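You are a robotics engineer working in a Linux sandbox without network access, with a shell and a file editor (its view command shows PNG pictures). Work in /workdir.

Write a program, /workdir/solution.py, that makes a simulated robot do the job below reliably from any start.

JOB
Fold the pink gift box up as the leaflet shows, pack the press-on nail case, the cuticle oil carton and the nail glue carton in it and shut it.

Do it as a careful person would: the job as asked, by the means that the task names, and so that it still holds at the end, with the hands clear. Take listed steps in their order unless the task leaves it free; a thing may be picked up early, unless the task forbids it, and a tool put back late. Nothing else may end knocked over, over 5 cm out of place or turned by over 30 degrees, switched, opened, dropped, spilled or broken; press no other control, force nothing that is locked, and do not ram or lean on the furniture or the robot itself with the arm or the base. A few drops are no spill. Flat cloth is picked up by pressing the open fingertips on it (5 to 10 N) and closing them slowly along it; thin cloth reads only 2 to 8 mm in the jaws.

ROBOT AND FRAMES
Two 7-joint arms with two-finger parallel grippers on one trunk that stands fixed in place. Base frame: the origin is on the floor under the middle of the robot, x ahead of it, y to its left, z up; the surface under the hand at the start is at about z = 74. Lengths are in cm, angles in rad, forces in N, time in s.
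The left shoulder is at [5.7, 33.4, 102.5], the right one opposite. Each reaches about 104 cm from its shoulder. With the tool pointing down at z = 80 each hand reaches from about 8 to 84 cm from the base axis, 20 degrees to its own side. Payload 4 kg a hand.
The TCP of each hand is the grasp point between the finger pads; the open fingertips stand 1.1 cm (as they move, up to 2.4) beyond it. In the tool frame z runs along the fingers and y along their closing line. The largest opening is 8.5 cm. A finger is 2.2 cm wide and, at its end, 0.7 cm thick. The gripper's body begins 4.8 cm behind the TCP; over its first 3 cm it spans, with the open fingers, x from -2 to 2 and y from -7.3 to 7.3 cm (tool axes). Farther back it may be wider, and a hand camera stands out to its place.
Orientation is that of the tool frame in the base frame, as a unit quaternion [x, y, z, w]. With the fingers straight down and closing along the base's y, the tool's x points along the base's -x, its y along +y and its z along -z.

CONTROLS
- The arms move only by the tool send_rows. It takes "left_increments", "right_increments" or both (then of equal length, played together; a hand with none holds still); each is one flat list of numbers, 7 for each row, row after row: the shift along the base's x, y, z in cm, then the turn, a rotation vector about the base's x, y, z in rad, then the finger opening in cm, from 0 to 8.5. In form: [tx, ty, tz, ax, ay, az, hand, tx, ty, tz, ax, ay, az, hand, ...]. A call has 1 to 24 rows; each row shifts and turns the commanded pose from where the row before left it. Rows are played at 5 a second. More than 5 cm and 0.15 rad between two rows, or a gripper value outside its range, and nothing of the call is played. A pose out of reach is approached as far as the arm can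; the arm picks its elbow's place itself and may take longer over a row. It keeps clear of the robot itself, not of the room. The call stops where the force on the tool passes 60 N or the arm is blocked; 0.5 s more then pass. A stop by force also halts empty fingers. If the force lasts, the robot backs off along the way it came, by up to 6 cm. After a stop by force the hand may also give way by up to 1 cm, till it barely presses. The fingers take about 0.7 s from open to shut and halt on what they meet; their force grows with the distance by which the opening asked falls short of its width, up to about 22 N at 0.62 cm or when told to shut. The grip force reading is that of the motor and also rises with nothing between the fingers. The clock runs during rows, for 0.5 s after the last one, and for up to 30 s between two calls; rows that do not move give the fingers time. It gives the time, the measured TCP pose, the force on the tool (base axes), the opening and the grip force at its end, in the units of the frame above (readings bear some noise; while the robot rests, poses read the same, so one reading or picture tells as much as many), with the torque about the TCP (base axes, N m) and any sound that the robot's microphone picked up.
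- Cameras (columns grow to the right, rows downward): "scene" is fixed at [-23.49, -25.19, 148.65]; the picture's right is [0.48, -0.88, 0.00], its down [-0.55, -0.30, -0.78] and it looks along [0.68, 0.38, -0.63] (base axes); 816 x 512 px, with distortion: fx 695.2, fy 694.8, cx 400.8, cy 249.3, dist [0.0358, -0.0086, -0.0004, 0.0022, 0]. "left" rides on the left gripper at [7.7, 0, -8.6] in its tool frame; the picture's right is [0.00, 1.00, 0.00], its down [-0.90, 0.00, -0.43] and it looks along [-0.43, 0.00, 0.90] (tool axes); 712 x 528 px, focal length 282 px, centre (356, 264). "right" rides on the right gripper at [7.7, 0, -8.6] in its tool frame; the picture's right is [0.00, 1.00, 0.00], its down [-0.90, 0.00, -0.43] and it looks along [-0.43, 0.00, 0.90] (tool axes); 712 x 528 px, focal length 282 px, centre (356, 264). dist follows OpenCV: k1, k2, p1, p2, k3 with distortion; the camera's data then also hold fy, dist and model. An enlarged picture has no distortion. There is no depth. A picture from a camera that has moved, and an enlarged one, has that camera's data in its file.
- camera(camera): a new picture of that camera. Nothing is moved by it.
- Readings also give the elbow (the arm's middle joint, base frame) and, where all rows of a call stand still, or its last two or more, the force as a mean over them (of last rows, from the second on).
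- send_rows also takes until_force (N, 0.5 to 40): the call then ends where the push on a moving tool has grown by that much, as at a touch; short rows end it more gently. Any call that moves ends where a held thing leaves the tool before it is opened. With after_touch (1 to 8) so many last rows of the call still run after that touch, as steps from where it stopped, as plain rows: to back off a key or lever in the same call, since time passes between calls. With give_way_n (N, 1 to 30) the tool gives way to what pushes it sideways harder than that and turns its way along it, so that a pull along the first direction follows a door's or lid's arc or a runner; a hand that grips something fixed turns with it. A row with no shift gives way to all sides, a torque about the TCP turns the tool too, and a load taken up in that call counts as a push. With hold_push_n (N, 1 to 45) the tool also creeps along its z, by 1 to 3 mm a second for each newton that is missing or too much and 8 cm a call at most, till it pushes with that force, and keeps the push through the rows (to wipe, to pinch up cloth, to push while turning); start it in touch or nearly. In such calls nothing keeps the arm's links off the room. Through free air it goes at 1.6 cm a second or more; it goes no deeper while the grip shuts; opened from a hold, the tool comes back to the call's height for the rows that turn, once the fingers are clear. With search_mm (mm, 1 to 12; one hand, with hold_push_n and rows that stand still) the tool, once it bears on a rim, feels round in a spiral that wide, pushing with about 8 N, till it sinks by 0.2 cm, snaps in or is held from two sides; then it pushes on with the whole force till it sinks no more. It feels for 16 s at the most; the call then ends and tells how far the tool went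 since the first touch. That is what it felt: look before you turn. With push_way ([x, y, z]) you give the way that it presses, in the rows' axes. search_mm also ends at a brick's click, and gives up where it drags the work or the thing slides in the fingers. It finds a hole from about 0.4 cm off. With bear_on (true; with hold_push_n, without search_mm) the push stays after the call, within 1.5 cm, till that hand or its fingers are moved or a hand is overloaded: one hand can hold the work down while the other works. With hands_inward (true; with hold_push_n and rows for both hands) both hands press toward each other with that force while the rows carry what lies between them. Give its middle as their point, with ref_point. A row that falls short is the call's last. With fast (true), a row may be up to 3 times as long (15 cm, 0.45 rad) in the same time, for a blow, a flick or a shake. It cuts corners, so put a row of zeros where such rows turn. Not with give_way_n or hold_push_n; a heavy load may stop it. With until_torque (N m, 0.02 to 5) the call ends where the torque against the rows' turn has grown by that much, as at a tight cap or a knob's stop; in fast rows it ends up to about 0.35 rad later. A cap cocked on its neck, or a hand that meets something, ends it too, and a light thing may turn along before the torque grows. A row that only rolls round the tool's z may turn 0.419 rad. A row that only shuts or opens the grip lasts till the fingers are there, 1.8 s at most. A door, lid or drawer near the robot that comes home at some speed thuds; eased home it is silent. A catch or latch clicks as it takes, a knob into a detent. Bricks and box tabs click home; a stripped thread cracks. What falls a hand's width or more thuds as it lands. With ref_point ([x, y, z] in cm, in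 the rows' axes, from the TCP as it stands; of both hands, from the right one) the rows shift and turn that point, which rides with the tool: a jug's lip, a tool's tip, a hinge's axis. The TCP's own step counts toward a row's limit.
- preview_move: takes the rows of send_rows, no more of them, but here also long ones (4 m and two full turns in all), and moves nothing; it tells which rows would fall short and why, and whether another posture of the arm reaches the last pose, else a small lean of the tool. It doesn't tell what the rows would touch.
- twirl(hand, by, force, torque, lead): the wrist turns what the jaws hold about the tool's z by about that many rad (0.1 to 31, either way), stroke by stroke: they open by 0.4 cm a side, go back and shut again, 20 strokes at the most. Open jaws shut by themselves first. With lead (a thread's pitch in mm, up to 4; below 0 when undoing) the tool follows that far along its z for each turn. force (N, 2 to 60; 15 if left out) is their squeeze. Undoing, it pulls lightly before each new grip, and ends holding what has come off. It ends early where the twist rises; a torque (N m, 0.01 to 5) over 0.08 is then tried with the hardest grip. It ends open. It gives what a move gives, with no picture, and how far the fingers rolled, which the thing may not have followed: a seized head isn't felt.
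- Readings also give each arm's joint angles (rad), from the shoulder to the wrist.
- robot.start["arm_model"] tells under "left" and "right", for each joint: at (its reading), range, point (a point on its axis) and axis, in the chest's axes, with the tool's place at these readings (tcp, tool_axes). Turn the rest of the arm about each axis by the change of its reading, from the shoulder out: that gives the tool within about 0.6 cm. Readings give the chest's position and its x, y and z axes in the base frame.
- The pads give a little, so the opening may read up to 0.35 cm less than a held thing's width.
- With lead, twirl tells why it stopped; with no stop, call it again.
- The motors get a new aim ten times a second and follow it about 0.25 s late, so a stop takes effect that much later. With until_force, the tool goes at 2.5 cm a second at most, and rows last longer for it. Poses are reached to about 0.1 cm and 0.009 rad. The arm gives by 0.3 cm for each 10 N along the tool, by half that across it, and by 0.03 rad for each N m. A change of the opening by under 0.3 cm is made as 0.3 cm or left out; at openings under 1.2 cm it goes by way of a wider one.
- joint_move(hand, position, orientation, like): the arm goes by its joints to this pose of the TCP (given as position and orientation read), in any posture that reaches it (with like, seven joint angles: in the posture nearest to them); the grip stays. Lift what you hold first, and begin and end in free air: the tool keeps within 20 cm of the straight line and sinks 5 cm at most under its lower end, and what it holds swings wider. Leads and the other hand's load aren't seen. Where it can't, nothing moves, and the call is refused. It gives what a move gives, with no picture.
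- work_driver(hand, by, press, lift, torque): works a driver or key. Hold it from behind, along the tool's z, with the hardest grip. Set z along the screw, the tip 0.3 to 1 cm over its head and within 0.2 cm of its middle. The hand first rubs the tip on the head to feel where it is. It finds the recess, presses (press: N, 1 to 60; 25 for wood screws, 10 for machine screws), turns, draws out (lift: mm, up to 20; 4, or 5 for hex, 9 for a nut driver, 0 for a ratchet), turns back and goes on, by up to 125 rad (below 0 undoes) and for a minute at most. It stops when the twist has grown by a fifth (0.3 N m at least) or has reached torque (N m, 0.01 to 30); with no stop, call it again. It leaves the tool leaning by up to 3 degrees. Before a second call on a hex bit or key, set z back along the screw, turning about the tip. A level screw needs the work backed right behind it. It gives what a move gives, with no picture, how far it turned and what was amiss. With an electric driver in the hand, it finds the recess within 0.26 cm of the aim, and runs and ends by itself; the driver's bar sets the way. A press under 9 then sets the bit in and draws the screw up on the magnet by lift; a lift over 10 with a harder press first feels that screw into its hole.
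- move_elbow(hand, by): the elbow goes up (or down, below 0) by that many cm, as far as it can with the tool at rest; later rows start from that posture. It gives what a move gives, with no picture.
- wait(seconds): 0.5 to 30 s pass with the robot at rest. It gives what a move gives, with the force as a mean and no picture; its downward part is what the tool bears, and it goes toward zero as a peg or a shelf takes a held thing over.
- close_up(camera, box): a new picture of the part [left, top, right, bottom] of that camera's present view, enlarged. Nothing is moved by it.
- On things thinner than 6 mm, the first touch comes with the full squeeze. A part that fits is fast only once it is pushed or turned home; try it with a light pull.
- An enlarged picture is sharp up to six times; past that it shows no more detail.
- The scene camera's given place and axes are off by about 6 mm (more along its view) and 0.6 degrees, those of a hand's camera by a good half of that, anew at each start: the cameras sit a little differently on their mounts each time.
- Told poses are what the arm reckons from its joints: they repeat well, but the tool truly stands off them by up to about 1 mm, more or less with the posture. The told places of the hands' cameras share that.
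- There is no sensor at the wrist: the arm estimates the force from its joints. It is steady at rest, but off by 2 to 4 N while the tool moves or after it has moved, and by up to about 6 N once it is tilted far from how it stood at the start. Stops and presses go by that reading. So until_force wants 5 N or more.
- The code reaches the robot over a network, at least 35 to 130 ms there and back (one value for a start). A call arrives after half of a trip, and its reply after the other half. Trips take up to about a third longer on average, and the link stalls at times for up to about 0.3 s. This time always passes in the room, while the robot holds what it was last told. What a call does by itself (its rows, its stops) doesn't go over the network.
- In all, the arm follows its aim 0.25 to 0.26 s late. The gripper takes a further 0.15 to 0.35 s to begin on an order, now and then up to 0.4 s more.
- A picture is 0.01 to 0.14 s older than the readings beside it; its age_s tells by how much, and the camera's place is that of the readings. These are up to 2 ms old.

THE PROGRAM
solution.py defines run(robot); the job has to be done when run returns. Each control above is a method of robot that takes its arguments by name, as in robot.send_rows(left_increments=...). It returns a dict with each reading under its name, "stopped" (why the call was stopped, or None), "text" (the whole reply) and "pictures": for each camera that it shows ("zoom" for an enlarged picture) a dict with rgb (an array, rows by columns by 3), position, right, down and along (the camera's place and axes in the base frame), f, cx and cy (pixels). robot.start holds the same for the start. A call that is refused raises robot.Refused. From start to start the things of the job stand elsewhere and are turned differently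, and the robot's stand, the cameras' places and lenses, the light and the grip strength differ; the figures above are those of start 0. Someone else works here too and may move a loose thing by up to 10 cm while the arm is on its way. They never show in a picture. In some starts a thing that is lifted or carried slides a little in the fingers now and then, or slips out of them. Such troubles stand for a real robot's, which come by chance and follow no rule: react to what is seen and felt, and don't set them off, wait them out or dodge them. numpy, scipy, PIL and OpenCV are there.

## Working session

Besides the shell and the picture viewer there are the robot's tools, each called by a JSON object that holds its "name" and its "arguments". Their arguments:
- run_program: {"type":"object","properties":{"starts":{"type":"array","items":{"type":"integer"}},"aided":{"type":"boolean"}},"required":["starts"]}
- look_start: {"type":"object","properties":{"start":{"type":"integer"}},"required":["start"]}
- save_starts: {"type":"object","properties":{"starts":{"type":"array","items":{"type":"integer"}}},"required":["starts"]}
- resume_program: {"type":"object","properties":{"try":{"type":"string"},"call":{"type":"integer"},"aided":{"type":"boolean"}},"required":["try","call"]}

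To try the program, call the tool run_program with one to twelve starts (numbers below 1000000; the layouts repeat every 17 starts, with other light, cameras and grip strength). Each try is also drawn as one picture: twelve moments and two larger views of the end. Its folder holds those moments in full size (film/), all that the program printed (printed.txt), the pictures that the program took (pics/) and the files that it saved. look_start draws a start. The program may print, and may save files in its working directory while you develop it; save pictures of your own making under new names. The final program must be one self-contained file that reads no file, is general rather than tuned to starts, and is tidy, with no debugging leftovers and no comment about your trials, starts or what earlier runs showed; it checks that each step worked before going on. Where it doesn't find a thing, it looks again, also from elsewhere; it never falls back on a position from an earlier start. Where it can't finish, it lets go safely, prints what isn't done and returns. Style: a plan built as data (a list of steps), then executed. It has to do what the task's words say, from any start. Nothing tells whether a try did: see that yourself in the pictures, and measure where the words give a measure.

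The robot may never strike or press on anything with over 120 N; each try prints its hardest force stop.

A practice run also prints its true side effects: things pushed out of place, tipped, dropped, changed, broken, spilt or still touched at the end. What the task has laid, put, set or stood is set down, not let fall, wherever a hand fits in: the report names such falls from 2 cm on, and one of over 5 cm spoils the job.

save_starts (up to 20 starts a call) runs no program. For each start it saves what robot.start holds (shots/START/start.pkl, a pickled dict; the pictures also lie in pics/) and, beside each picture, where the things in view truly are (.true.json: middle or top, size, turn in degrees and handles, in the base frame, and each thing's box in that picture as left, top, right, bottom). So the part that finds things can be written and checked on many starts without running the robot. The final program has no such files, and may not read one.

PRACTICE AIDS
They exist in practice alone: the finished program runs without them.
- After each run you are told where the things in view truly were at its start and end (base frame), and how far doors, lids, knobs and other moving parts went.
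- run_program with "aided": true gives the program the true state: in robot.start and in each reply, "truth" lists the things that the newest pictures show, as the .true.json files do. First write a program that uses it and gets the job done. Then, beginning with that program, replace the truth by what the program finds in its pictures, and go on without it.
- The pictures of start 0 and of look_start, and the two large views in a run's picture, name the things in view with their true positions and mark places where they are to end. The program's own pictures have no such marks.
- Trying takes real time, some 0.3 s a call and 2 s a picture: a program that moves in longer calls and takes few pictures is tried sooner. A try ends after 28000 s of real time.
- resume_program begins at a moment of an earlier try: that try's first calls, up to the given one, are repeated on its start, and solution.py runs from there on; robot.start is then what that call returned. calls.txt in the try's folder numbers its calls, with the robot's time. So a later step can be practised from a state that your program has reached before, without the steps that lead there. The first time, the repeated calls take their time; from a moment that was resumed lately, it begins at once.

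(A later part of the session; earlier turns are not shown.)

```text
truly, parts that move: pink gift box back wall turns from 90 (shut) to 0 (open) degrees: -0 at the start, -0.1 to 90.6 on the way, 87.3 at the end; pink gift box left back ear turns from 90 (shut) to 0 (open) degrees: 0 at the start, -75.6 to 147.5 on the way, 89.4 at the end; pink gift box left side turns from 90 (shut) to 0 (open) degrees: 0 at the start, 0 to 159.8 on the way, 89.9 at the end; pink gift box lid turns from 90 (shut) to 0 (open) degrees: -0 at the start, -0.2 to 96.2 on the way, 96 at the end; pink gift box left lid wing turns from 90 (shut) to 0 (open) degrees: 0 at the start, 0 to 162.7 on the way, 92 at the end; pink gift box right back ear turns from 90 (shut) to 0 (open) degrees: 0 at the start, -75.4 to 146.6 on the way, 89.4 at the end; pink gift box right lid wing turns from 90 (shut) to 0 (open) degrees: 0 at the start, 0 to 163.7 on the way, 92.3 at the end; pink gift box front wall turns from 90 (shut) to 0 (open) degrees: -0 at the start, -0 to 90.6 on the way, 89.3 at the end
The box is folded, packed and shut.
calls 426 t 938 real 557

start 134313: the program ran to its end; ended at 1000 s after 452 calls; force stops 0; side effects: none; picture: runs/087_start134313/film.png
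truly, at the start (base frame, cm): pink gift box middle [50.5, 16.4, 74.1], turned -102.0 degrees; press-on nail case middle [43.4, -4.7, 75.6], turned -97.0 degrees; pink gift box inside top [50.7, 16.4, 74.3], turned -102.0 degrees; cuticle oil carton middle [42.4, -12.6, 75.8], turned 173.0 degrees; nail glue carton middle [41.5, -19.4, 75.6], turned 173.0 degrees; order board middle [42.5, -11.8, 74.4], turned 173.0 degrees; pink gift box left side middle [52.6, 26.5, 74.1], turned to 0.0 degrees (shut 90.0, open 0.0); pink gift box left front ear middle [44.2, 28.2, 74.1], turned to -0.0 degrees (shut 90.0, open 0.0); pink gift box front wall middle [42.4, 18.1, 74.1], turned to -0.0 degrees (shut 90.0, open 0.0); pink gift box wall top middle [39.9, 18.6, 74.1], turned to -0.0 degrees (shut 90.0, open 0.0); pink gift box inner wall middle [37.5, 19.1, 74.1], turned to -0.0 degrees (shut 90.0, open 0.0); pink gift box left back ear middle [60.7, 24.8, 74.1], turned to 0.0 degrees (shut 90.0, open 0.0); pink gift box back wall middle [58.7, 14.7, 74.1], turned to -0.0 degrees (shut 90.0, open 0.0); pink gift box right side middle [48.4, 6.3, 74.1], turned to 0.0 degrees (shut 90.0, open 0.0); pink gift box right front ear middle [40.1, 8.0, 74.1], turned to -0.0 degrees (shut 90.0, open 0.0); pink gift box right back ear middle [56.5, 4.7, 74.1], turned to 0.0 degrees (shut 90.0, open 0.0)
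truly, at the end (base frame, cm): pink gift box middle [45.1, 14.9, 74.1], turned -85.0 degrees; pink gift box inside top [45.3, 14.9, 74.3], turned -85.0 degrees; pink gift box left lid wing middle [44.9, 22.5, 76.5], turned to 94.6 degrees (shut 90.0, open 0.0); pink gift box left side middle [44.3, 23.0, 76.3], turned to 90.1 degrees (shut 90.0, open 0.0); pink gift box right lid wing middle [46.4, 7.3, 76.5], turned to 92.0 degrees (shut 90.0, open 0.0); pink gift box right side middle [45.9, 6.8, 76.3], turned to 89.8 degrees (shut 90.0, open 0.0); pink gift box lid middle [45.8, 15.0, 78.1], turned to 96.0 degrees (shut 90.0, open 0.0); pink gift box wall top middle [39.3, 14.4, 78.4], turned to 90.8 degrees (shut 90.0, open 0.0); pink gift box inner wall middle [39.6, 14.4, 76.3], turned to 88.6 degrees (shut 90.0, open 0.0); pink gift box back wall middle [51.3, 15.5, 76.3], turned to 87.3 degrees (shut 90.0, open 0.0); pink gift box front wall middle [38.9, 14.3, 76.3], turned to 89.3 degrees (shut 90.0, open 0.0); pink gift box lid flap middle [40.1, 14.4, 76.1], turned to 83.0 degrees (shut 90.0, open 0.0); order board middle [42.5, -11.8, 74.4], turned 173.0 degrees; gift box leaflet middle [75.5, 54.3, 87.3], turned -90.0 degrees
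truly, parts that move: pink gift box left side turns from 90 (shut) to 0 (open) degrees: 0 at the start, 0 to 159.2 on the way, 90.1 at the end; pink gift box left front ear turns from 90 (shut) to 0 (open) degrees: -0 at the start, -73.6 to 148.4 on the way, 89.5 at the end; pink gift box front wall turns from 90 (shut) to 0 (open) degrees: -0 at the start, -0 to 90.7 on the way, 89.3 at the end; pink gift box wall top turns from 90 (shut) to 0 (open) degrees: -0 at the start, -0 to 93.8 on the way, 90.8 at the end; pink gift box inner wall turns from 90 (shut) to 0 (open) degrees: -0 at the start, -0 to 127.6 on the way, 88.6 at the end; pink gift box left back ear turns from 90 (shut) to 0 (open) degrees: 0 at the start, -73.5 to 148.1 on the way, 89.4 at the end; pink gift box back wall turns from 90 (shut) to 0 (open) degrees: -0 at the start, -0.2 to 90.7 on the way, 87.3 at the end; pink gift box right side turns from 90 (shut) to 0 (open) degrees: 0 at the start, 0 to 157.9 on the way, 89.8 at the end
folding the flap: not done yet
The box is folded, packed and shut.
calls 452 t 1000 real 621

start 137901: the program ran to its end; ended at 924 s after 426 calls; force stops 0; side effects: none; picture: runs/087_start137901/film.png
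truly, at the start (base frame, cm): pink gift box middle [43.3, 17.3, 74.1], turned -96.0 degrees; press-on nail case middle [44.7, -20.9, 75.6], turned 171.0 degrees; pink gift box inside top [43.4, 17.3, 74.3], turned -96.0 degrees; cuticle oil carton middle [36.8, -19.6, 75.8], turned 81.0 degrees; nail glue carton middle [30.1, -18.6, 75.6], turned 81.0 degrees; pink gift box right side middle [42.2, 7.0, 74.1], turned to 0.0 degrees (shut 90.0, open 0.0); pink gift box right back ear middle [50.4, 6.2, 74.1], turned to 0.0 degrees (shut 90.0, open 0.0); order board middle [37.6, -19.7, 74.4], turned 81.0 degrees; pink gift box back wall middle [51.5, 16.4, 74.1], turned to -0.0 degrees (shut 90.0, open 0.0); pink gift box right front ear middle [33.7, 8.0, 74.1], turned to -0.0 degrees (shut 90.0, open 0.0); pink gift box right lid wing middle [58.6, 6.3, 74.1], turned to 0.0 degrees (shut 90.0, open 0.0); pink gift box front wall middle [35.0, 18.2, 74.1], turned to -0.0 degrees (shut 90.0, open 0.0); pink gift box lid middle [59.3, 15.6, 74.1], turned to -0.0 degrees (shut 90.0, open 0.0); pink gift box wall top middle [32.5, 18.4, 74.1], turned to -0.0 degrees (shut 90.0, open 0.0); pink gift box inner wall middle [30.1, 18.7, 74.1], turned to -0.0 degrees (shut 90.0, open 0.0); pink gift box left side middle [44.4, 27.6, 74.1], turned to 0.0 degrees (shut 90.0, open 0.0)
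truly, at the end (base frame, cm): pink gift box middle [44.9, 12.4, 74.1], turned -84.0 degrees; pink gift box inside top [45.1, 12.5, 74.3], turned -84.0 degrees; pink gift box left lid wing middle [44.6, 20.1, 76.5], turned to 93.1 degrees (shut 90.0, open 0.0); pink gift box left side middle [44.1, 20.5, 76.3], turned to 90.0 degrees (shut 90.0, open 0.0); pink gift box right lid wing middle [46.3, 4.9, 76.5], turned to 91.4 degrees (shut 90.0, open 0.0); pink gift box right side middle [45.8, 4.3, 76.3], turned to 89.8 degrees (shut 90.0, open 0.0); pink gift box lid middle [45.6, 12.5, 78.1], turned to 96.0 degrees (shut 90.0, open 0.0); pink gift box wall top middle [39.1, 11.8, 78.5], turned to 90.5 degrees (shut 90.0, open 0.0); pink gift box back wall middle [51.1, 13.1, 76.3], turned to 87.3 degrees (shut 90.0, open 0.0); pink gift box inner wall middle [39.5, 11.9, 76.3], turned to 88.5 degrees (shut 90.0, open 0.0); pink gift box front wall middle [38.8, 11.8, 76.3], turned to 89.3 degrees (shut 90.0, open 0.0); pink gift box lid flap middle [39.9, 11.9, 76.1], turned to 83.5 degrees (shut 90.0, open 0.0); order board middle [37.6, -19.7, 74.4], turned 81.0 degrees; gift box leaflet middle [66.6, 53.6, 87.3], turned -97.0 degrees
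truly, parts that move: pink gift box right side turns from 90 (shut) to 0 (open) degrees: 0 at the start, 0 to 158.6 on the way, 89.8 at the end; pink gift box right back ear turns from 90 (shut) to 0 (open) degrees: 0 at the start, -71.5 to 147.9 on the way, 89.4 at the end; pink gift box back wall turns from 90 (shut) to 0 (open) degrees: -0 at the start, -0.3 to 90.7 on the way, 87.3 at the end; pink gift box right front ear turns from 90 (shut) to 0 (open) degrees: -0 at the start, -71.5 to 148.7 on the way, 89.5 at the end; pink gift box right lid wing turns from 90 (shut) to 0 (open) degrees: 0 at the start, 0 to 161.3 on the way, 91.4 at the end; pink gift box front wall turns from 90 (shut) to 0 (open) degrees: -0 at the start, -0 to 90.7 on the way, 89.3 at the end; pink gift box lid turns from 90 (shut) to 0 (open) degrees: -0 at the start, -0.2 to 96.2 on the way, 96 at the end; pink gift box wall top turns from 90 (shut) to 0 (open) degrees: -0 at the start, -0 to 93.8 on the way, 90.5 at the end
The box is folded, packed and shut.
calls 426 t 924 real 590

start 141476: the program ran to its end; ended at 938 s after 428 calls; force stops 0; side effects: none; picture: runs/087_start141476/film.png
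truly, at the start (base frame, cm): pink gift box middle [41.5, 17.7, 74.1], turned -85.0 degrees; press-on nail case middle [29.7, -11.3, 75.6], turned 25.0 degrees; pink gift box inside top [41.6, 17.7, 74.3], turned -85.0 degrees; cuticle oil carton middle [36.9, -7.9, 75.8], turned -65.0 degrees; nail glue carton middle [43.1, -4.9, 75.6], turned -65.0 degrees; pink gift box back wall middle [49.8, 18.5, 74.1], turned to -0.0 degrees (shut 90.0, open 0.0); pink gift box left back ear middle [48.7, 28.7, 74.1], turned to 0.0 degrees (shut 90.0, open 0.0); order board middle [36.2, -8.2, 74.4], turned -65.0 degrees; pink gift box lid middle [57.5, 19.2, 74.1], turned to -0.0 degrees (shut 90.0, open 0.0); pink gift box left lid wing middle [56.9, 28.5, 74.1], turned to 0.0 degrees (shut 90.0, open 0.0); pink gift box left side middle [40.5, 28.0, 74.1], turned to 0.0 degrees (shut 90.0, open 0.0); pink gift box right back ear middle [50.6, 8.2, 74.1], turned to 0.0 degrees (shut 90.0, open 0.0); pink gift box right lid wing middle [58.6, 10.0, 74.1], turned to 0.0 degrees (shut 90.0, open 0.0); pink gift box lid flap middle [64.8, 19.9, 74.1], turned to 0.0 degrees (shut 90.0, open 0.0); pink gift box right side middle [42.4, 7.4, 74.1], turned to 0.0 degrees (shut 90.0, open 0.0); pink gift box front wall middle [33.2, 16.9, 74.1], turned to -0.0 degrees (shut 90.0, open 0.0)
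truly, at the end (base frame, cm): pink gift box middle [43.9, 14.5, 74.1], turned -84.0 degrees; pink gift box inside top [44.1, 14.5, 74.3], turned -84.0 degrees; pink gift box left lid wing middle [43.6, 22.1, 76.5], turned to 92.8 degrees (shut 90.0, open 0.0); pink gift box left side middle [43.1, 22.6, 76.3], turned to 89.9 degrees (shut 90.0, open 0.0); pink gift box right lid wing middle [45.2, 6.9, 76.5], turned to 90.7 degrees (shut 90.0, open 0.0); pink gift box right side middle [44.7, 6.3, 76.3], turned to 89.8 degrees (shut 90.0, open 0.0); pink gift box lid middle [44.6, 14.5, 78.1], turned to 96.0 degrees (shut 90.0, open 0.0); pink gift box wall top middle [38.1, 13.9, 78.4], turned to 92.0 degrees (shut 90.0, open 0.0); order board middle [36.2, -8.2, 74.4], turned -65.0 degrees; pink gift box back wall middle [50.1, 15.1, 76.3], turned to 87.3 degrees (shut 90.0, open 0.0); pink gift box inner wall middle [38.5, 13.9, 76.3], turned to 87.1 degrees (shut 90.0, open 0.0); pink gift box front wall middle [37.7, 13.8, 76.3], turned to 89.3 degrees (shut 90.0, open 0.0); pink gift box lid flap middle [38.9, 14.0, 76.1], turned to 83.4 degrees (shut 90.0, open 0.0); gift box leaflet middle [73.0, 54.7, 87.3], turned -99.0 degrees
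truly, parts that move: pink gift box back wall turns from 90 (shut) to 0 (open) degrees: -0 at the start, -0.2 to 90.6 on the way, 87.3 at the end; pink gift box left back ear turns from 90 (shut) to 0 (open) degrees: 0 at the start, -75.7 to 146.7 on the way, 89.4 at the end; pink gift box lid turns from 90 (shut) to 0 (open) degrees: -0 at the start, -0.2 to 96.2 on the way, 96 at the end; pink gift box left lid wing turns from 90 (shut) to 0 (open) degrees: 0 at the start, 0 to 164.4 on the way, 92.8 at the end; pink gift box left side turns from 90 (shut) to 0 (open) degrees: 0 at the start, 0 to 159.9 on the way, 89.9 at the end; pink gift box right back ear turns from 90 (shut) to 0 (open) degrees: 0 at the start, -67.6 to 147.7 on the way, 89.4 at the end; pink gift box right lid wing turns from 90 (shut) to 0 (open) degrees: 0 at the start, 0 to 161.6 on the way, 90.7 at the end; pink gift box lid flap turns from 90 (shut) to 0 (open) degrees: 0 at the start, 0 to 100 on the way, 83.4 at the end
The box is folded, packed and shut.
calls 428 t 938 real 593
```

```bash
cd /workdir; ls; wc -l src/*.py; cat mk.sh; cat rp.sh; cat lg.sh; cat vw.py
```

```text
__pycache__
aided_tray.py
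boxm.py
clear.py
data
debug.py
dev.py
dry.py
drypatch.py
ed.py
exp.py
geo.py
last.sh
lay.py
lg.sh
mk.sh
mv.py
off.py
pics
proto.py
q.py
rect.py
rp.sh
runs
sheet.py
shots
solution.py
src
st.py
start0
t1.py
t10.py
t2.py
t3.py
t4.py
t5.py
t6.py
t7.py
t8.py
t9.py
topview.py
vw.py
  117 src/a_base.py
  135 src/b_arms.py
   68 src/c_model.py
  193 src/d_sight.py
  110 src/e_room.py
   24 src/f_stances.py
  130 src/g_job.py
  240 src/h_fold.py
  157 src/i_pack.py
   74 src/j_shut.py
   72 src/k_plan.py
 1320 total
# sh mk.sh [STOP-prefix] ['run:call run:call'] [extra]
cd /workdir
{ cat src/*.py; echo; [ -n "$3" ] && cat $3; echo "FROM=None; FROMS=[(a.split(':')[0],int(a.split(':')[1])) for a in '$2'.split()]"; echo "STOP='$1'"; cat debug.py; } > solution.py
python -c "import solution"
# sh rp.sh RUN : step reports
for d in /workdir/runs/$1*; do echo "-- ${d##*/}"; grep '^#' $d/log.txt | grep -E "${2:-.}" | cut -c1-${3:-150}; done
# sh lg.sh RUN 'step prefix' : compact log of one step
awk -v p="== $2" 'index($0,"==")==1{on=(index($0,p)==1)} on' /workdir/runs/$1*/log.txt | sed 's/ q\[[^]]*\]//g; s/  */ /g; s/<carry_out//; s/; the commanded.*//' | cut -c1-150
from off import *
# python vw.py cols width run:step-regex:by-regex:slice ...
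cols,w=int(sys.argv[1]),int(sys.argv[2]); ims=[]
for a in sys.argv[3:]:
    run,step,by,sl=a.split(':',3); D=load(run)
    V=[m for m in D['views'] if re.search(step,m['step']) and re.search(by,m['by'])]
    for m in eval('V['+sl+']'):
        v=getview(m); im=draw(v,getbox(m) if os.environ.get('BOX') else None)
        if os.environ.get('CROP'): x0,y0,x1,y1=map(int,os.environ['CROP'].split(',')); im=im[y0:y1,x0:x1].copy()
        cv2.putText(im,f"{run[-6:]} {m['n']} {m['by']}",(5,18),0,0.55,(0,0,255),1); ims.append(im)
tile(ims,cols,w)
```

```bash
cd /workdir; cat src/a_base.py src/b_arms.py src/c_model.py
```

```text
"""Fold the pink mailer box as its leaflet shows, pack three things in it and shut it.

Lengths are in cm, angles in degrees and forces in N. The box frame lies on the table under the
middle of the box's floor, with x to the box's right and y toward its lid.
"""
import math
import re
from collections import namedtuple
from contextlib import contextmanager

import cv2
import numpy as np
from scipy.optimize import least_squares, minimize
from scipy.spatial.transform import Rotation

LEFT, RIGHT = -1, 1
NAMES = {LEFT: "left", RIGHT: "right"}
TABLE = 74.0
CARD = 0.3
HALF_FINGER = 1.1
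STIFFNESS = 20.0


class Trouble(Exception):
    """A step did not go as it should."""


# ---------------------------------------------------------------- geometry

Pose = namedtuple("Pose", "point axes opening")


def sin(angle):
    return np.sin(np.radians(angle))


def cos(angle):
    return np.cos(np.radians(angle))


def wrap(angle, period=360):
    return (angle + period / 2) % period - period / 2


def heading(angle):
    return np.array([cos(angle), sin(angle), 0.0])


def about(axis, angle):
    """The rotation matrix of a turn about a unit vector."""
    x, y, z = axis
    cross = np.array([[0, -z, y], [z, 0, -x], [-y, x, 0]])
    return np.eye(3) + sin(angle) * cross + (1 - cos(angle)) * cross @ cross


def spin(angle):
    return about((0, 0, 1), angle)


def facing(camera, lean=0, toward=0):
    """Axes of a tool that points down, its camera on one side, its wrist leaning to a side."""
    return about(heading(toward + 90), lean) @ spin(camera) @ np.diag([1.0, -1.0, -1.0])


def pitched(axes, angle):
    """These axes with the wrist leant toward the box's front."""
    return about((1, 0, 0), angle) @ axes


def overhang(opening):
    """How far the fingertips stand beyond the TCP."""
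    return math.sqrt(5.72 ** 2 - (opening / 2 - 0.6) ** 2) - 3.31


def bearing(hand, x, y):
    """The direction and the distance of a place from a hand's shoulder."""
    dx, dy = x - 5.7, y + 33.4 * hand
    return np.degrees(np.arctan2(dy, dx)), np.hypot(dx, dy)


def wrist(pose):
    return pose.point - 30 * pose.axes[:, 2]


def roll(hand, pose):
    """How far the camera is turned from the direction in which the arm reaches out."""
    return wrap(math.degrees(math.atan2(pose.axes[1, 0], pose.axes[0, 0])) - bearing(hand, *wrist(pose)[:2])[0])


def outward(side):
    return 90 - 90 * side


class Frame(namedtuple("Frame", "x y yaw")):
    """A frame that lies on the table."""

    def to_base(self, points):
        return np.asarray(points, float) @ spin(self.yaw).T + (self.x, self.y, TABLE)

    def from_base(self, points):
        return (np.asarray(points, float) - (self.x, self.y, TABLE)) @ spin(self.yaw)

    def child(self, x, y, yaw=0):
        return Frame(*self.to_base((x, y, 0))[:2], self.yaw + yaw)

    def pose(self, tip, axes, opening=0.0, edge=0):
        """The pose with the fingertips at tip: their middle, or their edge on (1) or off (-1) the camera's side."""
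        axes = spin(self.yaw) @ axes
        return Pose(self.to_base(tip) - axes @ (edge * HALF_FINGER, 0, overhang(opening)), axes, opening)

    def tip(self, pose, edge=0):
        return self.from_base(pose.point + pose.axes @ (edge * HALF_FINGER, 0, overhang(pose.opening)))


BASE = Frame(0, 0, 0)


# ---------------------------------------------------------------- the arms

class Arms:
    """Plays paths of poses on the robot and keeps track of what it was told."""

    def __init__(self, robot):
        self.robot = robot
        self.reading = robot.start
        self.clicks = 0
        self.aim = {hand: self.measured(hand, min(8.5, max(0.0, self.width(hand)))) for hand in NAMES}

    def read(self, hand, what):
        return np.array(self.reading[f"{NAMES[hand]}_{what}"], float)

    def width(self, hand):
        return float(self.read(hand, "grip_width"))

    def holds(self, hand):
        return self.width(hand) > self.aim[hand].opening + 0.1

    def measured(self, hand, opening=None):
        axes = Rotation.from_quat(self.read(hand, "orientation")).as_matrix()
        return Pose(self.read(hand, "position"), axes, self.aim[hand].opening if opening is None else opening)

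    def rows(self, paths, step, still):
        """The rows for each hand's path, and for each row the number of the pose that it leads to."""
        rows, goals = {hand: [] for hand in paths}, []
        for index, poses in enumerate(zip(*paths.values())):
            legs = {}
            for hand, end in zip(paths, poses):
                turn = Rotation.from_matrix(end.axes @ self.aim[hand].axes.T).as_rotvec()
                legs[hand] = np.r_[end.point - self.aim[hand].point, turn]
                self.aim[hand] = end
            count = math.ceil(max(max(np.linalg.norm(leg[:3]) / step, np.linalg.norm(leg[3:]) / 0.14, 0.5)
                                  for leg in legs.values()) - 1e-6)
            goals += [index] * count
            for hand, leg in legs.items():
                rows[hand] += [[*(leg / count), self.aim[hand].opening]] * count
        rows = {hand: np.array(rows[hand] + [[0] * 6 + [self.aim[hand].opening]] * still) for hand in paths}
        return rows, goals + goals[-1:] * still

    def play(self, paths, step=3.0, still=0, **options):
        """Moves the hands along their paths, and goes on where only something slid off the fingers.

        Tells whether a touch that was asked for ended the move."""
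        rows, goals = self.rows(paths, step, still)
        for first in range(0, len(goals), 24):
            part = {f"{NAMES[hand]}_increments": rows[hand][first:first + 24].ravel().tolist() for hand in rows}
            self.reading = self.robot.send_rows(**part, **options)
            self.clicks += self.reading["text"].count("click")
            stop = self.reading["stopped"]
            if stop or "out of reach" in self.reading["text"]:
                self.aim.update({hand: self.measured(hand) for hand in rows})
                slip = re.search(r"row (\d+).*left the tool", stop or "")
                if slip:
                    goal = goals[min(first + int(slip[1]), len(goals)) - 1]
                    return self.play({hand: path[goal:] for hand, path in paths.items()}, step, still, **options)
                if stop and "until_force" in options:
                    return True
                raise Trouble(stop or "a pose was out of reach")
        return False

    def move(self, hand, path, **options):
        return self.play({hand: path}, **options)

    def shift(self, hand, by=(0, 0, 0), opening=None, **options):
        aim = self.aim[hand]
        return self.move(hand, [Pose(aim.point + by, aim.axes, aim.opening if opening is None else opening)], **options)

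    def rise(self, hand, height, **options):
        """Goes straight up till the fingertips are that high over the table."""
        self.shift(hand, (0, 0, max(0.0, height - BASE.tip(self.aim[hand])[2])), **options)

    def feel(self, hand, pose, step=0.25):
        """Creeps toward a pose and tells whether something was met on the way."""
        return self.move(hand, [pose], step=step, until_force=6)

    def lower(self, hand, pose, height, step=0.4):
        """Feels down toward a pose and tells whether the fingertips come to rest on something below this height.

        A touch higher up is tried again, as the force reading can mislead."""
        for _ in range(3):
            met = self.feel(hand, pose, step)
            if BASE.tip(self.measured(hand))[2] < height:
                return met
        return False

    def swing(self, hand, pose):
        """Goes through free air to a pose, the camera passing round by the front."""
        start = self.aim[hand]
        middle = (start.point + pose.point) / 2
        camera = bearing(hand, *middle[:2])[0] + (roll(hand, start) + roll(hand, pose)) / 2
        via = [Pose(middle, facing(camera), pose.opening)] if abs(roll(hand, start) - roll(hand, pose)) > 120 else []
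        self.move(hand, via + [pose], step=4.5)

    def bear(self, hand, force):
        """Presses down, and keeps doing so till the hand is moved."""
        self.shift(hand, still=4, hold_push_n=force, bear_on=True, push_way=[0, 0, -1])
        pose = self.measured(hand)
        self.aim[hand] = pose._replace(point=pose.point - (0, 0, force / STIFFNESS))

    def let_go(self, hand):
        """Sets down and releases whatever the fingers hold."""
        if self.holds(hand):
            aim = self.aim[hand]
            self.feel(hand, aim._replace(point=aim.point - (0, 0, BASE.tip(aim)[2])), step=0.35)
            self.shift(hand, opening=min(8.5, self.width(hand) + 1), still=3)

    def wait(self, seconds):
        self.reading = self.robot.wait(seconds=seconds)

    def station(self, hand, pose):
        """Goes through free air to a pose, in a posture that leaves the wrist room to roll."""
        way = bearing(hand, *wrist(pose)[:2])[0]
        last = hand * math.radians(roll(hand, pose))
        elbow = np.interp(last, (-2.5, -1.9), (0.0, -0.3))
        like = [hand * math.radians(way) - elbow, 0.7, elbow, 1.5, -0.6 * elbow, 1.0, last + 0.8 * elbow]
        try:
            self.reading = self.robot.joint_move(
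                hand=NAMES[hand], position=pose.point.tolist(), like=np.clip(like, -3, 3).tolist(),
                orientation=Rotation.from_matrix(pose.axes).as_quat().tolist())
        except self.robot.Refused:
            self.swing(hand, pose)
            return
        if self.reading["stopped"]:
            self.aim[hand] = self.measured(hand)
            raise Trouble(self.reading["stopped"])
        self.aim[hand] = pose._replace(opening=self.aim[hand].opening)
        if pose.opening != self.aim[hand].opening:
            self.move(hand, [pose], still=2)

    def picture(self, hand):
        return self.robot.camera(camera=NAMES[hand])["pictures"][NAMES[hand]]


# ---------------------------------------------------------------- the box and the things

Panel = namedtuple("Panel", "parent hinge out outline")


def blank():
    """The panels of the flat box: what each hangs on, where, which way it lies, and its outline."""
    def whole(half):
        return half + [(-x, y) for x, y in reversed(half)]

    panels = {
        "floor": Panel(None, (0, 0), 0, whole([(8.15, -6.15), (8.15, 6.15)])),
        "front wall": Panel("floor", (0, -6.15), -90, whole([(8.2, -10.46), (8.2, -6.15)])),
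        "wall top": Panel("front wall", (0, -10.46), -90, whole([(7.8, -11.15), (7.8, -10.46)])),
        "inner wall": Panel("wall top", (0, -11.15), -90, whole(
            [(2.5, -15.22), (3.1, -15.52), (5.8, -15.52), (6.4, -15.22), (7.55, -15.22), (7.8, -11.15)])),
        "back wall": Panel("floor", (0, 6.15), 90, whole([(8.2, 6.15), (8.2, 10.44)])),
        "lid": Panel("back wall", (0, 10.44), 90, whole([(7.7, 10.44), (7.7, 21.72)])),
        "flap": Panel("lid", (0, 21.72), 90, whole([(7.2, 21.72), (6.05, 25.2)])),
    }
    for side, name in NAMES.items():
        def mirrored(outline):
            return [(side * x, y) for x, y in outline[::side]]

        wall, out = f"{name} side", outward(side)
        panels[wall] = Panel("floor", (side * 8.15, 0), out,
                             mirrored([(8.15, -5.8), (12.42, -5.8), (12.42, 5.8), (8.15, 5.8)]))
        panels[f"{name} front ear"] = Panel(wall, (0, -5.8), -90, mirrored(
            [(8.45, -5.8), (8.45, -11.38), (11.2, -11.38), (12.22, -9.35), (12.22, -5.8)]))
        panels[f"{name} back ear"] = Panel(wall, (0, 5.8), 90, mirrored(
            [(8.45, 5.8), (12.22, 5.8), (12.22, 8.8), (11.2, 10.8), (8.45, 10.8)]))
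        panels[f"{name} wing"] = Panel("lid", (side * 7.7, 0), out, mirrored(
            [(7.7, 11.0), (8.9, 11.55), (9.8, 12.5), (11.2, 14.9), (11.2, 19.7), (7.7, 21.1)]))
    return panels


PANELS = blank()


class Box(namedtuple("Box", "frame angles base")):
    """Where the box is, how far its creases are folded and which panel lies on the table."""

    def folded(self, angles):
        return self._replace(angles={**self.angles, **angles})

    def placings(self):
        """For each panel, the turn and the shift that take it from the flat blank to the base frame."""
        placed = {}
        for name, panel in PANELS.items():
            turn, shift = placed.get(panel.parent, (np.eye(3), np.zeros(3)))
            hinge = np.array([*panel.hinge, CARD / 2])
            fold = about(heading(panel.out - 90), self.angles.get(name, 0))
            placed[name] = turn @ fold, turn @ (hinge - fold @ hinge) + shift
        turn, shift = placed[self.base]
        turn = spin(self.frame.yaw) @ turn.T
        origin = self.frame.to_base((0, 0, 0)) - turn @ shift
        return {name: (turn @ own, turn @ offset + origin) for name, (own, offset) in placed.items()}

    def faces(self, eye):
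        """The corners of each panel's face that looks toward the eye, counter-clockwise as seen from there."""
        faces = []
        for name, (turn, shift) in self.placings().items():
            inside = (eye - shift) @ turn[:, 2] > CARD / 2
            outline = PANELS[name].outline[::1 if inside else -1]
            faces.append(np.c_[outline, np.full(len(outline), CARD * inside)] @ turn.T + shift)
        return faces
```

```bash
cd /workdir; cat src/d_sight.py src/e_room.py
```

```text
# ---------------------------------------------------------------- seeing

class Camera:
    """How a hand's camera sits off its told place: a shift and a turn in its own axes."""

    def __init__(self):
        self.error = np.zeros(6)


class View:
    """A picture from a hand's camera, with the robot's own parts masked out."""

    def __init__(self, camera, picture, arms, hand):
        self.camera = camera
        self.told = np.array(picture["position"]), np.array([picture[axis] for axis in ("right", "down", "along")]).T
        self.focal, self.centre = picture["f"], np.array([picture["cx"], picture["cy"]]) - 0.5
        rgb = cv2.GaussianBlur(picture["rgb"].astype(np.float32), (0, 0), 0.8)
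        self.seen = self.unhidden(rgb.shape[:2], arms, hand)
        pixels = rgb[self.seen]
        self.rgb = rgb / np.median(pixels[pixels[:, 1] >= np.percentile(pixels[:, 1], 75)], axis=0)
        red, green, blue = np.moveaxis(self.rgb + 0.04, 2, 0)
        self.redness = (red - green) / (red + green)
        yellowness = (green - blue) / (green + blue)
        self.pink = self.seen & (self.redness > 0.055) & (yellowness < 0.1)
        self.hues = {"bright": np.log(np.clip(10 * self.rgb.max(axis=2), 1, 7.5)) / 2,
                     "yellow": np.clip(yellowness - 0.05, 0, 0.25),
                     "green": np.clip(-self.redness - 0.03, 0, 0.25)}

    def unhidden(self, shape, arms, hand):
        hidden = np.zeros(shape, np.uint8)
        half = 11 * arms.aim[hand].opening
        own = [(half + 36, 25), (half + 50, 85), (half + 90, 88), (356, 260), (356, 270)]
        own += [(-column, row) for column, row in reversed(own)]
        cv2.fillPoly(hidden, [np.int32(own + self.centre)], 1)
        point, axes, _ = arms.measured(-hand)
        chain = [(*(point + axes @ place), radius) for place, radius in (
            ((0, 0, 1.5), 2.2), ((0, 0, -2), 4), ((0, 0, -7), 7.5), ((7, 0, -10), 4.5), ((3, 0, -15), 7), ((0, 0, -31), 6.5))]
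        chain = np.array(chain + [(*arms.read(-hand, "elbow"), 7)])
        balls = np.vstack([np.linspace(a, b, 8) for a, b in zip(chain, chain[1:])])
        for ball in balls:
            depth = (ball[:3] - self.eye) @ self.axes[:, 2]
            if depth > ball[3]:
                hull = self.project(ball[:3] + ball[3] * BALL)
                cv2.fillConvexPoly(hidden, cv2.convexHull(np.int32(hull)), 1)
        return hidden == 0

    @property
    def eye(self):
        return self.told[0] + self.told[1] @ self.camera.error[:3]

    @property
    def axes(self):
        return self.told[1] @ Rotation.from_rotvec(self.camera.error[3:], degrees=True).as_matrix()

    def project(self, points):
        local = (points - self.eye) @ self.axes
        return np.clip(self.centre + self.focal * local[..., :2] / np.maximum(local[..., 2:], 0.5), -5000, 5000)

    def on_plane(self, pixels, height):
        """Where the rays through these pixels meet the plane at that height over the table."""
        rays = np.c_[(pixels - self.centre) / self.focal, np.ones(len(pixels))] @ self.axes.T
        return self.eye + rays * (TABLE + height - self.eye[2]) / np.minimum(rays[:, 2:], -0.05)

    def outlines(self, shape):
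        faces = shape.faces(self.eye)
        return np.split(self.project(np.vstack(faces)), np.cumsum([len(face) for face in faces[:-1]]))

    def silhouette(self, shape):
        mask = np.zeros(self.seen.shape, np.uint8)
        for outline in self.outlines(shape):
            cv2.fillPoly(mask, [np.int32(outline * 16)], 1, shift=4)
        return mask


BALL = np.array([cos(up) * heading(way) + (0, 0, sin(up)) for way in range(0, 360, 30) for up in range(-75, 76, 30)])


def sample(image, pixels):
    pixels = pixels.astype(np.float32)
    return cv2.remap(image.astype(np.float32), pixels[..., 0], pixels[..., 1], cv2.INTER_LINEAR)


def rim(view, box, reach):
    """Pairs points of the box's silhouette with the nearby end of the pink.

    Returns the weights that mix the faces' corners into those points, the pixels found,
    the silhouette's normals there and how many points were looked for."""
    outlines = view.outlines(box)
    corners = np.vstack(outlines)
    mix, normals, first = [], [], 0
    for outline in outlines:
        for start in range(first, first + len(outline)):
            end = first + (start + 1 - first) % len(outline)
            along = corners[end] - corners[start]
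            length = np.linalg.norm(along)
            for share in np.arange(3, min(length, 700) - 2, 4) / max(length, 1):
                weights = np.zeros(len(corners))
                weights[[start, end]] = 1 - share, share
                mix.append(weights)
                normals.append((-along[1] / length, along[0] / length))
        first += len(outline)
    mix, normals = np.array(mix), np.array(normals)
    steps = np.arange(-reach - 3, reach + 3.1, 0.5)
    lines = (mix @ corners)[:, None] + steps[:, None] * normals[:, None]
    clear = sample(view.silhouette(box), lines)[:, steps > 1.4].max(axis=1) < 0.5
    keep = clear & (sample(view.seen, lines).min(axis=1) > 0.9)
    if not keep.any():
        return mix[keep], normals[keep], normals[keep], 0
    mix, normals = mix[keep], normals[keep]
    profile = sample(view.rgb[..., 0] - view.rgb[..., 1], lines[keep])
    fall = profile[:, :-6] - profile[:, 6:]
    best = 3 + np.argmax(fall[:, 3:-3], axis=1)
    window = best[:, None] + np.arange(-3, 4)
    weight = np.maximum(np.take_along_axis(fall, window, 1), 1e-6) ** 2
    offset = (weight * steps[window + 3]).sum(axis=1) / weight.sum(axis=1)
    found = mix @ corners + offset[:, None] * normals
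    inner, outer = (sample(view.redness, (found + way * normals)[:, None])[:, 0] for way in (-2.5, 2.5))
    good = (inner > 0.06) & (outer < 0.5 * inner)
    return mix[good], found[good], normals[good], len(good)


def fit(box, views, creases=(), cameras=(), reaches=(14, 7, 3, 3)):
    """Fits the box's place, these creases and these cameras' errors to the rim of the pink.

    Returns the box and the share of its rim that agrees with the pictures."""
    def varied(values):
        for index, camera in enumerate(cameras):
            camera.error = values[3 + len(creases):][6 * index:6 * index + 6]
        return box._replace(frame=Frame(*values[:3])).folded(dict(zip(creases, values[3:])))

    def misses(values):
        shape = varied(values)
        return np.concatenate([((mix @ np.vstack(view.outlines(shape)) - found) * normals).sum(axis=1)
                               for view, (mix, found, normals, _) in zip(views, pairs)])

    values = np.r_[box.frame, [box.angles[name] for name in creases], *(camera.error for camera in cameras)]
    prior = np.r_[values[:3 + len(creases)], np.zeros(6 * len(cameras))]
    spread = np.r_[[3, 3, 10], [8] * len(creases), [0.15] * 6 * len(cameras)]
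    for reach in reaches:
        pairs = [rim(view, varied(values), reach) for view in views]
        values = least_squares(lambda v: np.r_[misses(v), (v - prior) / spread], values,
                               loss="cauchy", f_scale=reach / 4, max_nfev=12, diff_step=1e-4).x
    return varied(values), np.sum(np.abs(misses(values)) < 2) / max(40, sum(pair[3] for pair in pairs))


def refit(box, views, creases=()):
    """The better of a fit that keeps near the box as given and one that looks farther."""
    near, far = fit(box, views, creases, reaches=(4, 3)), fit(box, views, creases)
    return near if near[1] > far[1] + 0.02 else far


def largest(mask):
    """The pixels of the largest patch of a mask."""
    count, labels, stats, _ = cv2.connectedComponentsWithStats(mask.astype(np.uint8))
    return np.argwhere(labels == 1 + np.argmax(stats[1:, 4]))[:, ::-1] if count > 1 else np.empty((0, 2))


def settle(cost, place, tries, size=2.0):
    """The place (x, y, yaw) near this one at which the cost is least."""
    simplex = place + np.vstack([np.zeros(3), size * np.diag([1, 1, 4])])
    return minimize(cost, place, method="Nelder-Mead", options={"initial_simplex": simplex, "maxfev": tries}).x


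def mismatch(box, views):
    """How many pixels are either pink or in the box's silhouette, but not both."""
    return sum(np.count_nonzero((view.silhouette(box) > 0) & view.seen ^ view.pink) for view in views)


def scan(box, views, creases):
    """The box with each of these creases at the rough angle that covers the pink best."""
    for name in 2 * list(creases):
        now = box.angles[name]
        box = min((box.folded({name: angle}) for angle in (now, *range(-30, 101, 10))),
                  key=lambda other: mismatch(other, views) + abs(other.angles[name] - now))
    return box


def search(box, views):
    """The place at which the box, folded as it is, covers the pink best."""
    def cost(place):
        return mismatch(box._replace(frame=Frame(*place)), views)

    view, patch = max(((view, largest(view.pink)) for view in views), key=lambda pair: len(pair[1]))
    if len(patch) < 500:
        return box
    middle = view.on_plane(patch, 1).mean(axis=0)
    offset = box.frame.from_base(np.vstack(box.faces(view.eye))).mean(axis=0)
    starts = np.array([[*(middle - spin(yaw) @ offset)[:2], yaw] for yaw in range(-180, 180, 15)])
    results = [settle(cost, min(sector, key=cost), 50) for sector in np.split(starts, 6)]
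    frame = Frame(*settle(cost, min(results, key=cost), 60))
    return box._replace(frame=frame) if math.dist(frame[:2], box.frame[:2]) < 30 else box


# ---------------------------------------------------------------- finding room on the table

Stance = namedtuple("Stance", "hand x y camera lean toward", defaults=(0, 0))


def disc(radius):
    return cv2.getStructuringElement(cv2.MORPH_ELLIPSE, (2 * radius + 1,) * 2)


def without_specks(mask, area):
    _, labels, stats, _ = cv2.connectedComponentsWithStats(np.uint8(mask))
    return (mask > 0) & (stats[labels, cv2.CC_STAT_AREA] > area)


def carried(places, points):
    """The base frame's x and y of these points of the box frame, for each place (x, y, yaw) of the box."""
    x, y, yaw = np.atleast_2d(places).T[..., None]
    across, along = np.atleast_2d(points).T[:2]
    return x + across * cos(yaw) - along * sin(yaw), y + across * sin(yaw) + along * cos(yaw)


def excess(amount):
    return (np.maximum(amount, 0) ** 2).sum(axis=1)


def footprint(box):
    """Points of the box frame on the edges of the box as it stands."""
    faces = [box.frame.from_base(face) for face in box.faces(box.frame.to_base((0, 0, 100)))]
    points = np.vstack([np.linspace(face, np.roll(face, 1, axis=0), 12).reshape(-1, 3) for face in faces])
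    return points[np.unique(np.rint(points[:, :2] / 1.5), axis=0, return_index=True)[1]]


class Room:
    """A map of the table: how far each place is from other things, from tall ones and from the near edge."""

    CORNER, CELL, SIZE = np.array([0.0, -60.0]), 0.5, (200, 280)

    def __init__(self, views, box):
        grid = np.moveaxis(np.indices(self.SIZE), 0, 2) * self.CELL + self.CORNER
        cells = BASE.to_base(np.dstack([grid, np.zeros(self.SIZE)]))
        seen, edges, drawings = (np.zeros(self.SIZE, bool) for _ in range(3))
        for view in views:
            others = cv2.erode(np.uint8(view.seen), disc(3)) > cv2.dilate(view.silhouette(box), disc(5))
            slope = np.hypot(*np.gradient(cv2.GaussianBlur(np.log(view.rgb[..., 1] + 0.1), (0, 0), 1)))
            pixels = view.project(cells)
            seen |= sample(view.seen, pixels) > 0.5
            edges |= sample(others & (slope > 0.02), pixels) > 0.5
            drawings |= sample(others & view.pink, pixels) > 0.5
        ahead = grid[:, 0, 0]
        lines = cv2.dilate(np.uint8(edges), disc(1))[:, 60:200].mean(axis=1) > 0.7
        self.near_edge = ahead[lines & (ahead < box.frame.x - 5)].max(initial=15)
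        tall = without_specks(cv2.dilate(np.uint8(drawings), disc(4)), 1200)
        edges = without_specks(edges, 12)
        tall = np.maximum.accumulate(tall, axis=0)
        tall = np.maximum.accumulate(tall | edges & (self.distances(tall) < 5), axis=0)
        taken = tall | edges | ~seen & (ahead > box.frame.x)[:, None]
        self.from_tall = self.distances(tall)
        self.from_any = self.distances(taken & (ahead > self.near_edge + 0.5)[:, None])

    def distances(self, taken):
        inside, outside = (cv2.distanceTransform(np.uint8(mask), cv2.DIST_L2, 5) for mask in (taken, ~taken))
        return self.CELL * (outside - inside)

    def at(self, distances, x, y):
        row, column = (np.clip(np.rint((along - corner) / self.CELL), 0, size - 1).astype(int)
                       for along, corner, size in zip((x, y), self.CORNER, self.SIZE))
        return distances[row, column]

    def awkwardness(self, places, stances):
        """For each place of the box, how badly the hands lack room or reach for these stances."""
        places = np.atleast_2d(places)
        cost = np.zeros(len(places))
        for hand, x, y, camera, lean, toward in stances:
            axes = facing(camera, lean, toward)
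            tip, body, neck, joint = ((x, y, 0) + axes @ part for part in ((0, 0, 0), (2.2, 0, -13), (0, 0, -26), (0, 0, -33)))
            spot = carried(places, tip)
            cost += 4 * excess(1.8 - self.at(self.from_any, *spot)) + 4 * excess(self.near_edge + 1.5 - spot[0])
            cost += excess(7.8 - self.at(self.from_tall, *carried(places, body)))
            cost += excess(5 - self.at(self.from_tall, *carried(places, neck)))
            way, distance = bearing(hand, *carried(places, joint))
            cost += excess(distance - 68) + excess(28 - distance)
            cost += excess((np.abs(wrap(places[:, 2:] + camera - way)) - 135) / 6)
        return cost

    def best_place(self, box, stances):
        """The place for the box that suits these stances; its own place if that does well enough."""
        places = np.mgrid[30:55, -5:31, -115:-59:5].reshape(3, -1).T
        places = np.vstack([box.frame, places])
        x, y = carried(places, footprint(box))
        cost = self.awkwardness(places, stances) + excess(0.5 - self.at(self.from_any, x, y))
        cost += excess((places[:, 2:] + 85) / 15) + excess(-(places[:, 2:] + 85) / 15) + excess((38 - places[:, :1]) / 4)
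        cost[1:] += 1.5 + 0.05 * np.linalg.norm(places[1:, :2] - box.frame[:2], axis=1)
        return Frame(*places[np.argmin(cost)].astype(float))

    def route(self, box, goal):
        """Places along which the box slides to the goal: straight, or turning at a place where there is room."""
        start, goal = np.array(box.frame), np.array(goal)
        goal[2] = start[2] + wrap(goal[2] - start[2])
        routes = [np.linspace(start, goal, 30)]
        for x, y in np.mgrid[26:56:1.5, -8:32:1.5].reshape(2, -1).T:
            corners = start, (x, y, start[2]), (x, y, goal[2]), goal
            routes.append(np.vstack([np.linspace(a, b, count) for a, b, count in zip(corners, corners[1:], (8, 14, 8))]))
        routes = np.array(routes)
        x, y = carried(routes.reshape(-1, 3), footprint(box))
        cost = (excess(0.5 - self.at(self.from_any, x, y)) + excess(self.near_edge - 8 - x)).reshape(-1, 30).mean(axis=1)
        cost += 0.02 * np.linalg.norm(np.diff(routes[..., :2], axis=1), axis=2).sum(axis=1)
        cost[1:] += 0.1
        return [Frame(*place) for place in routes[np.argmin(cost)]]
```

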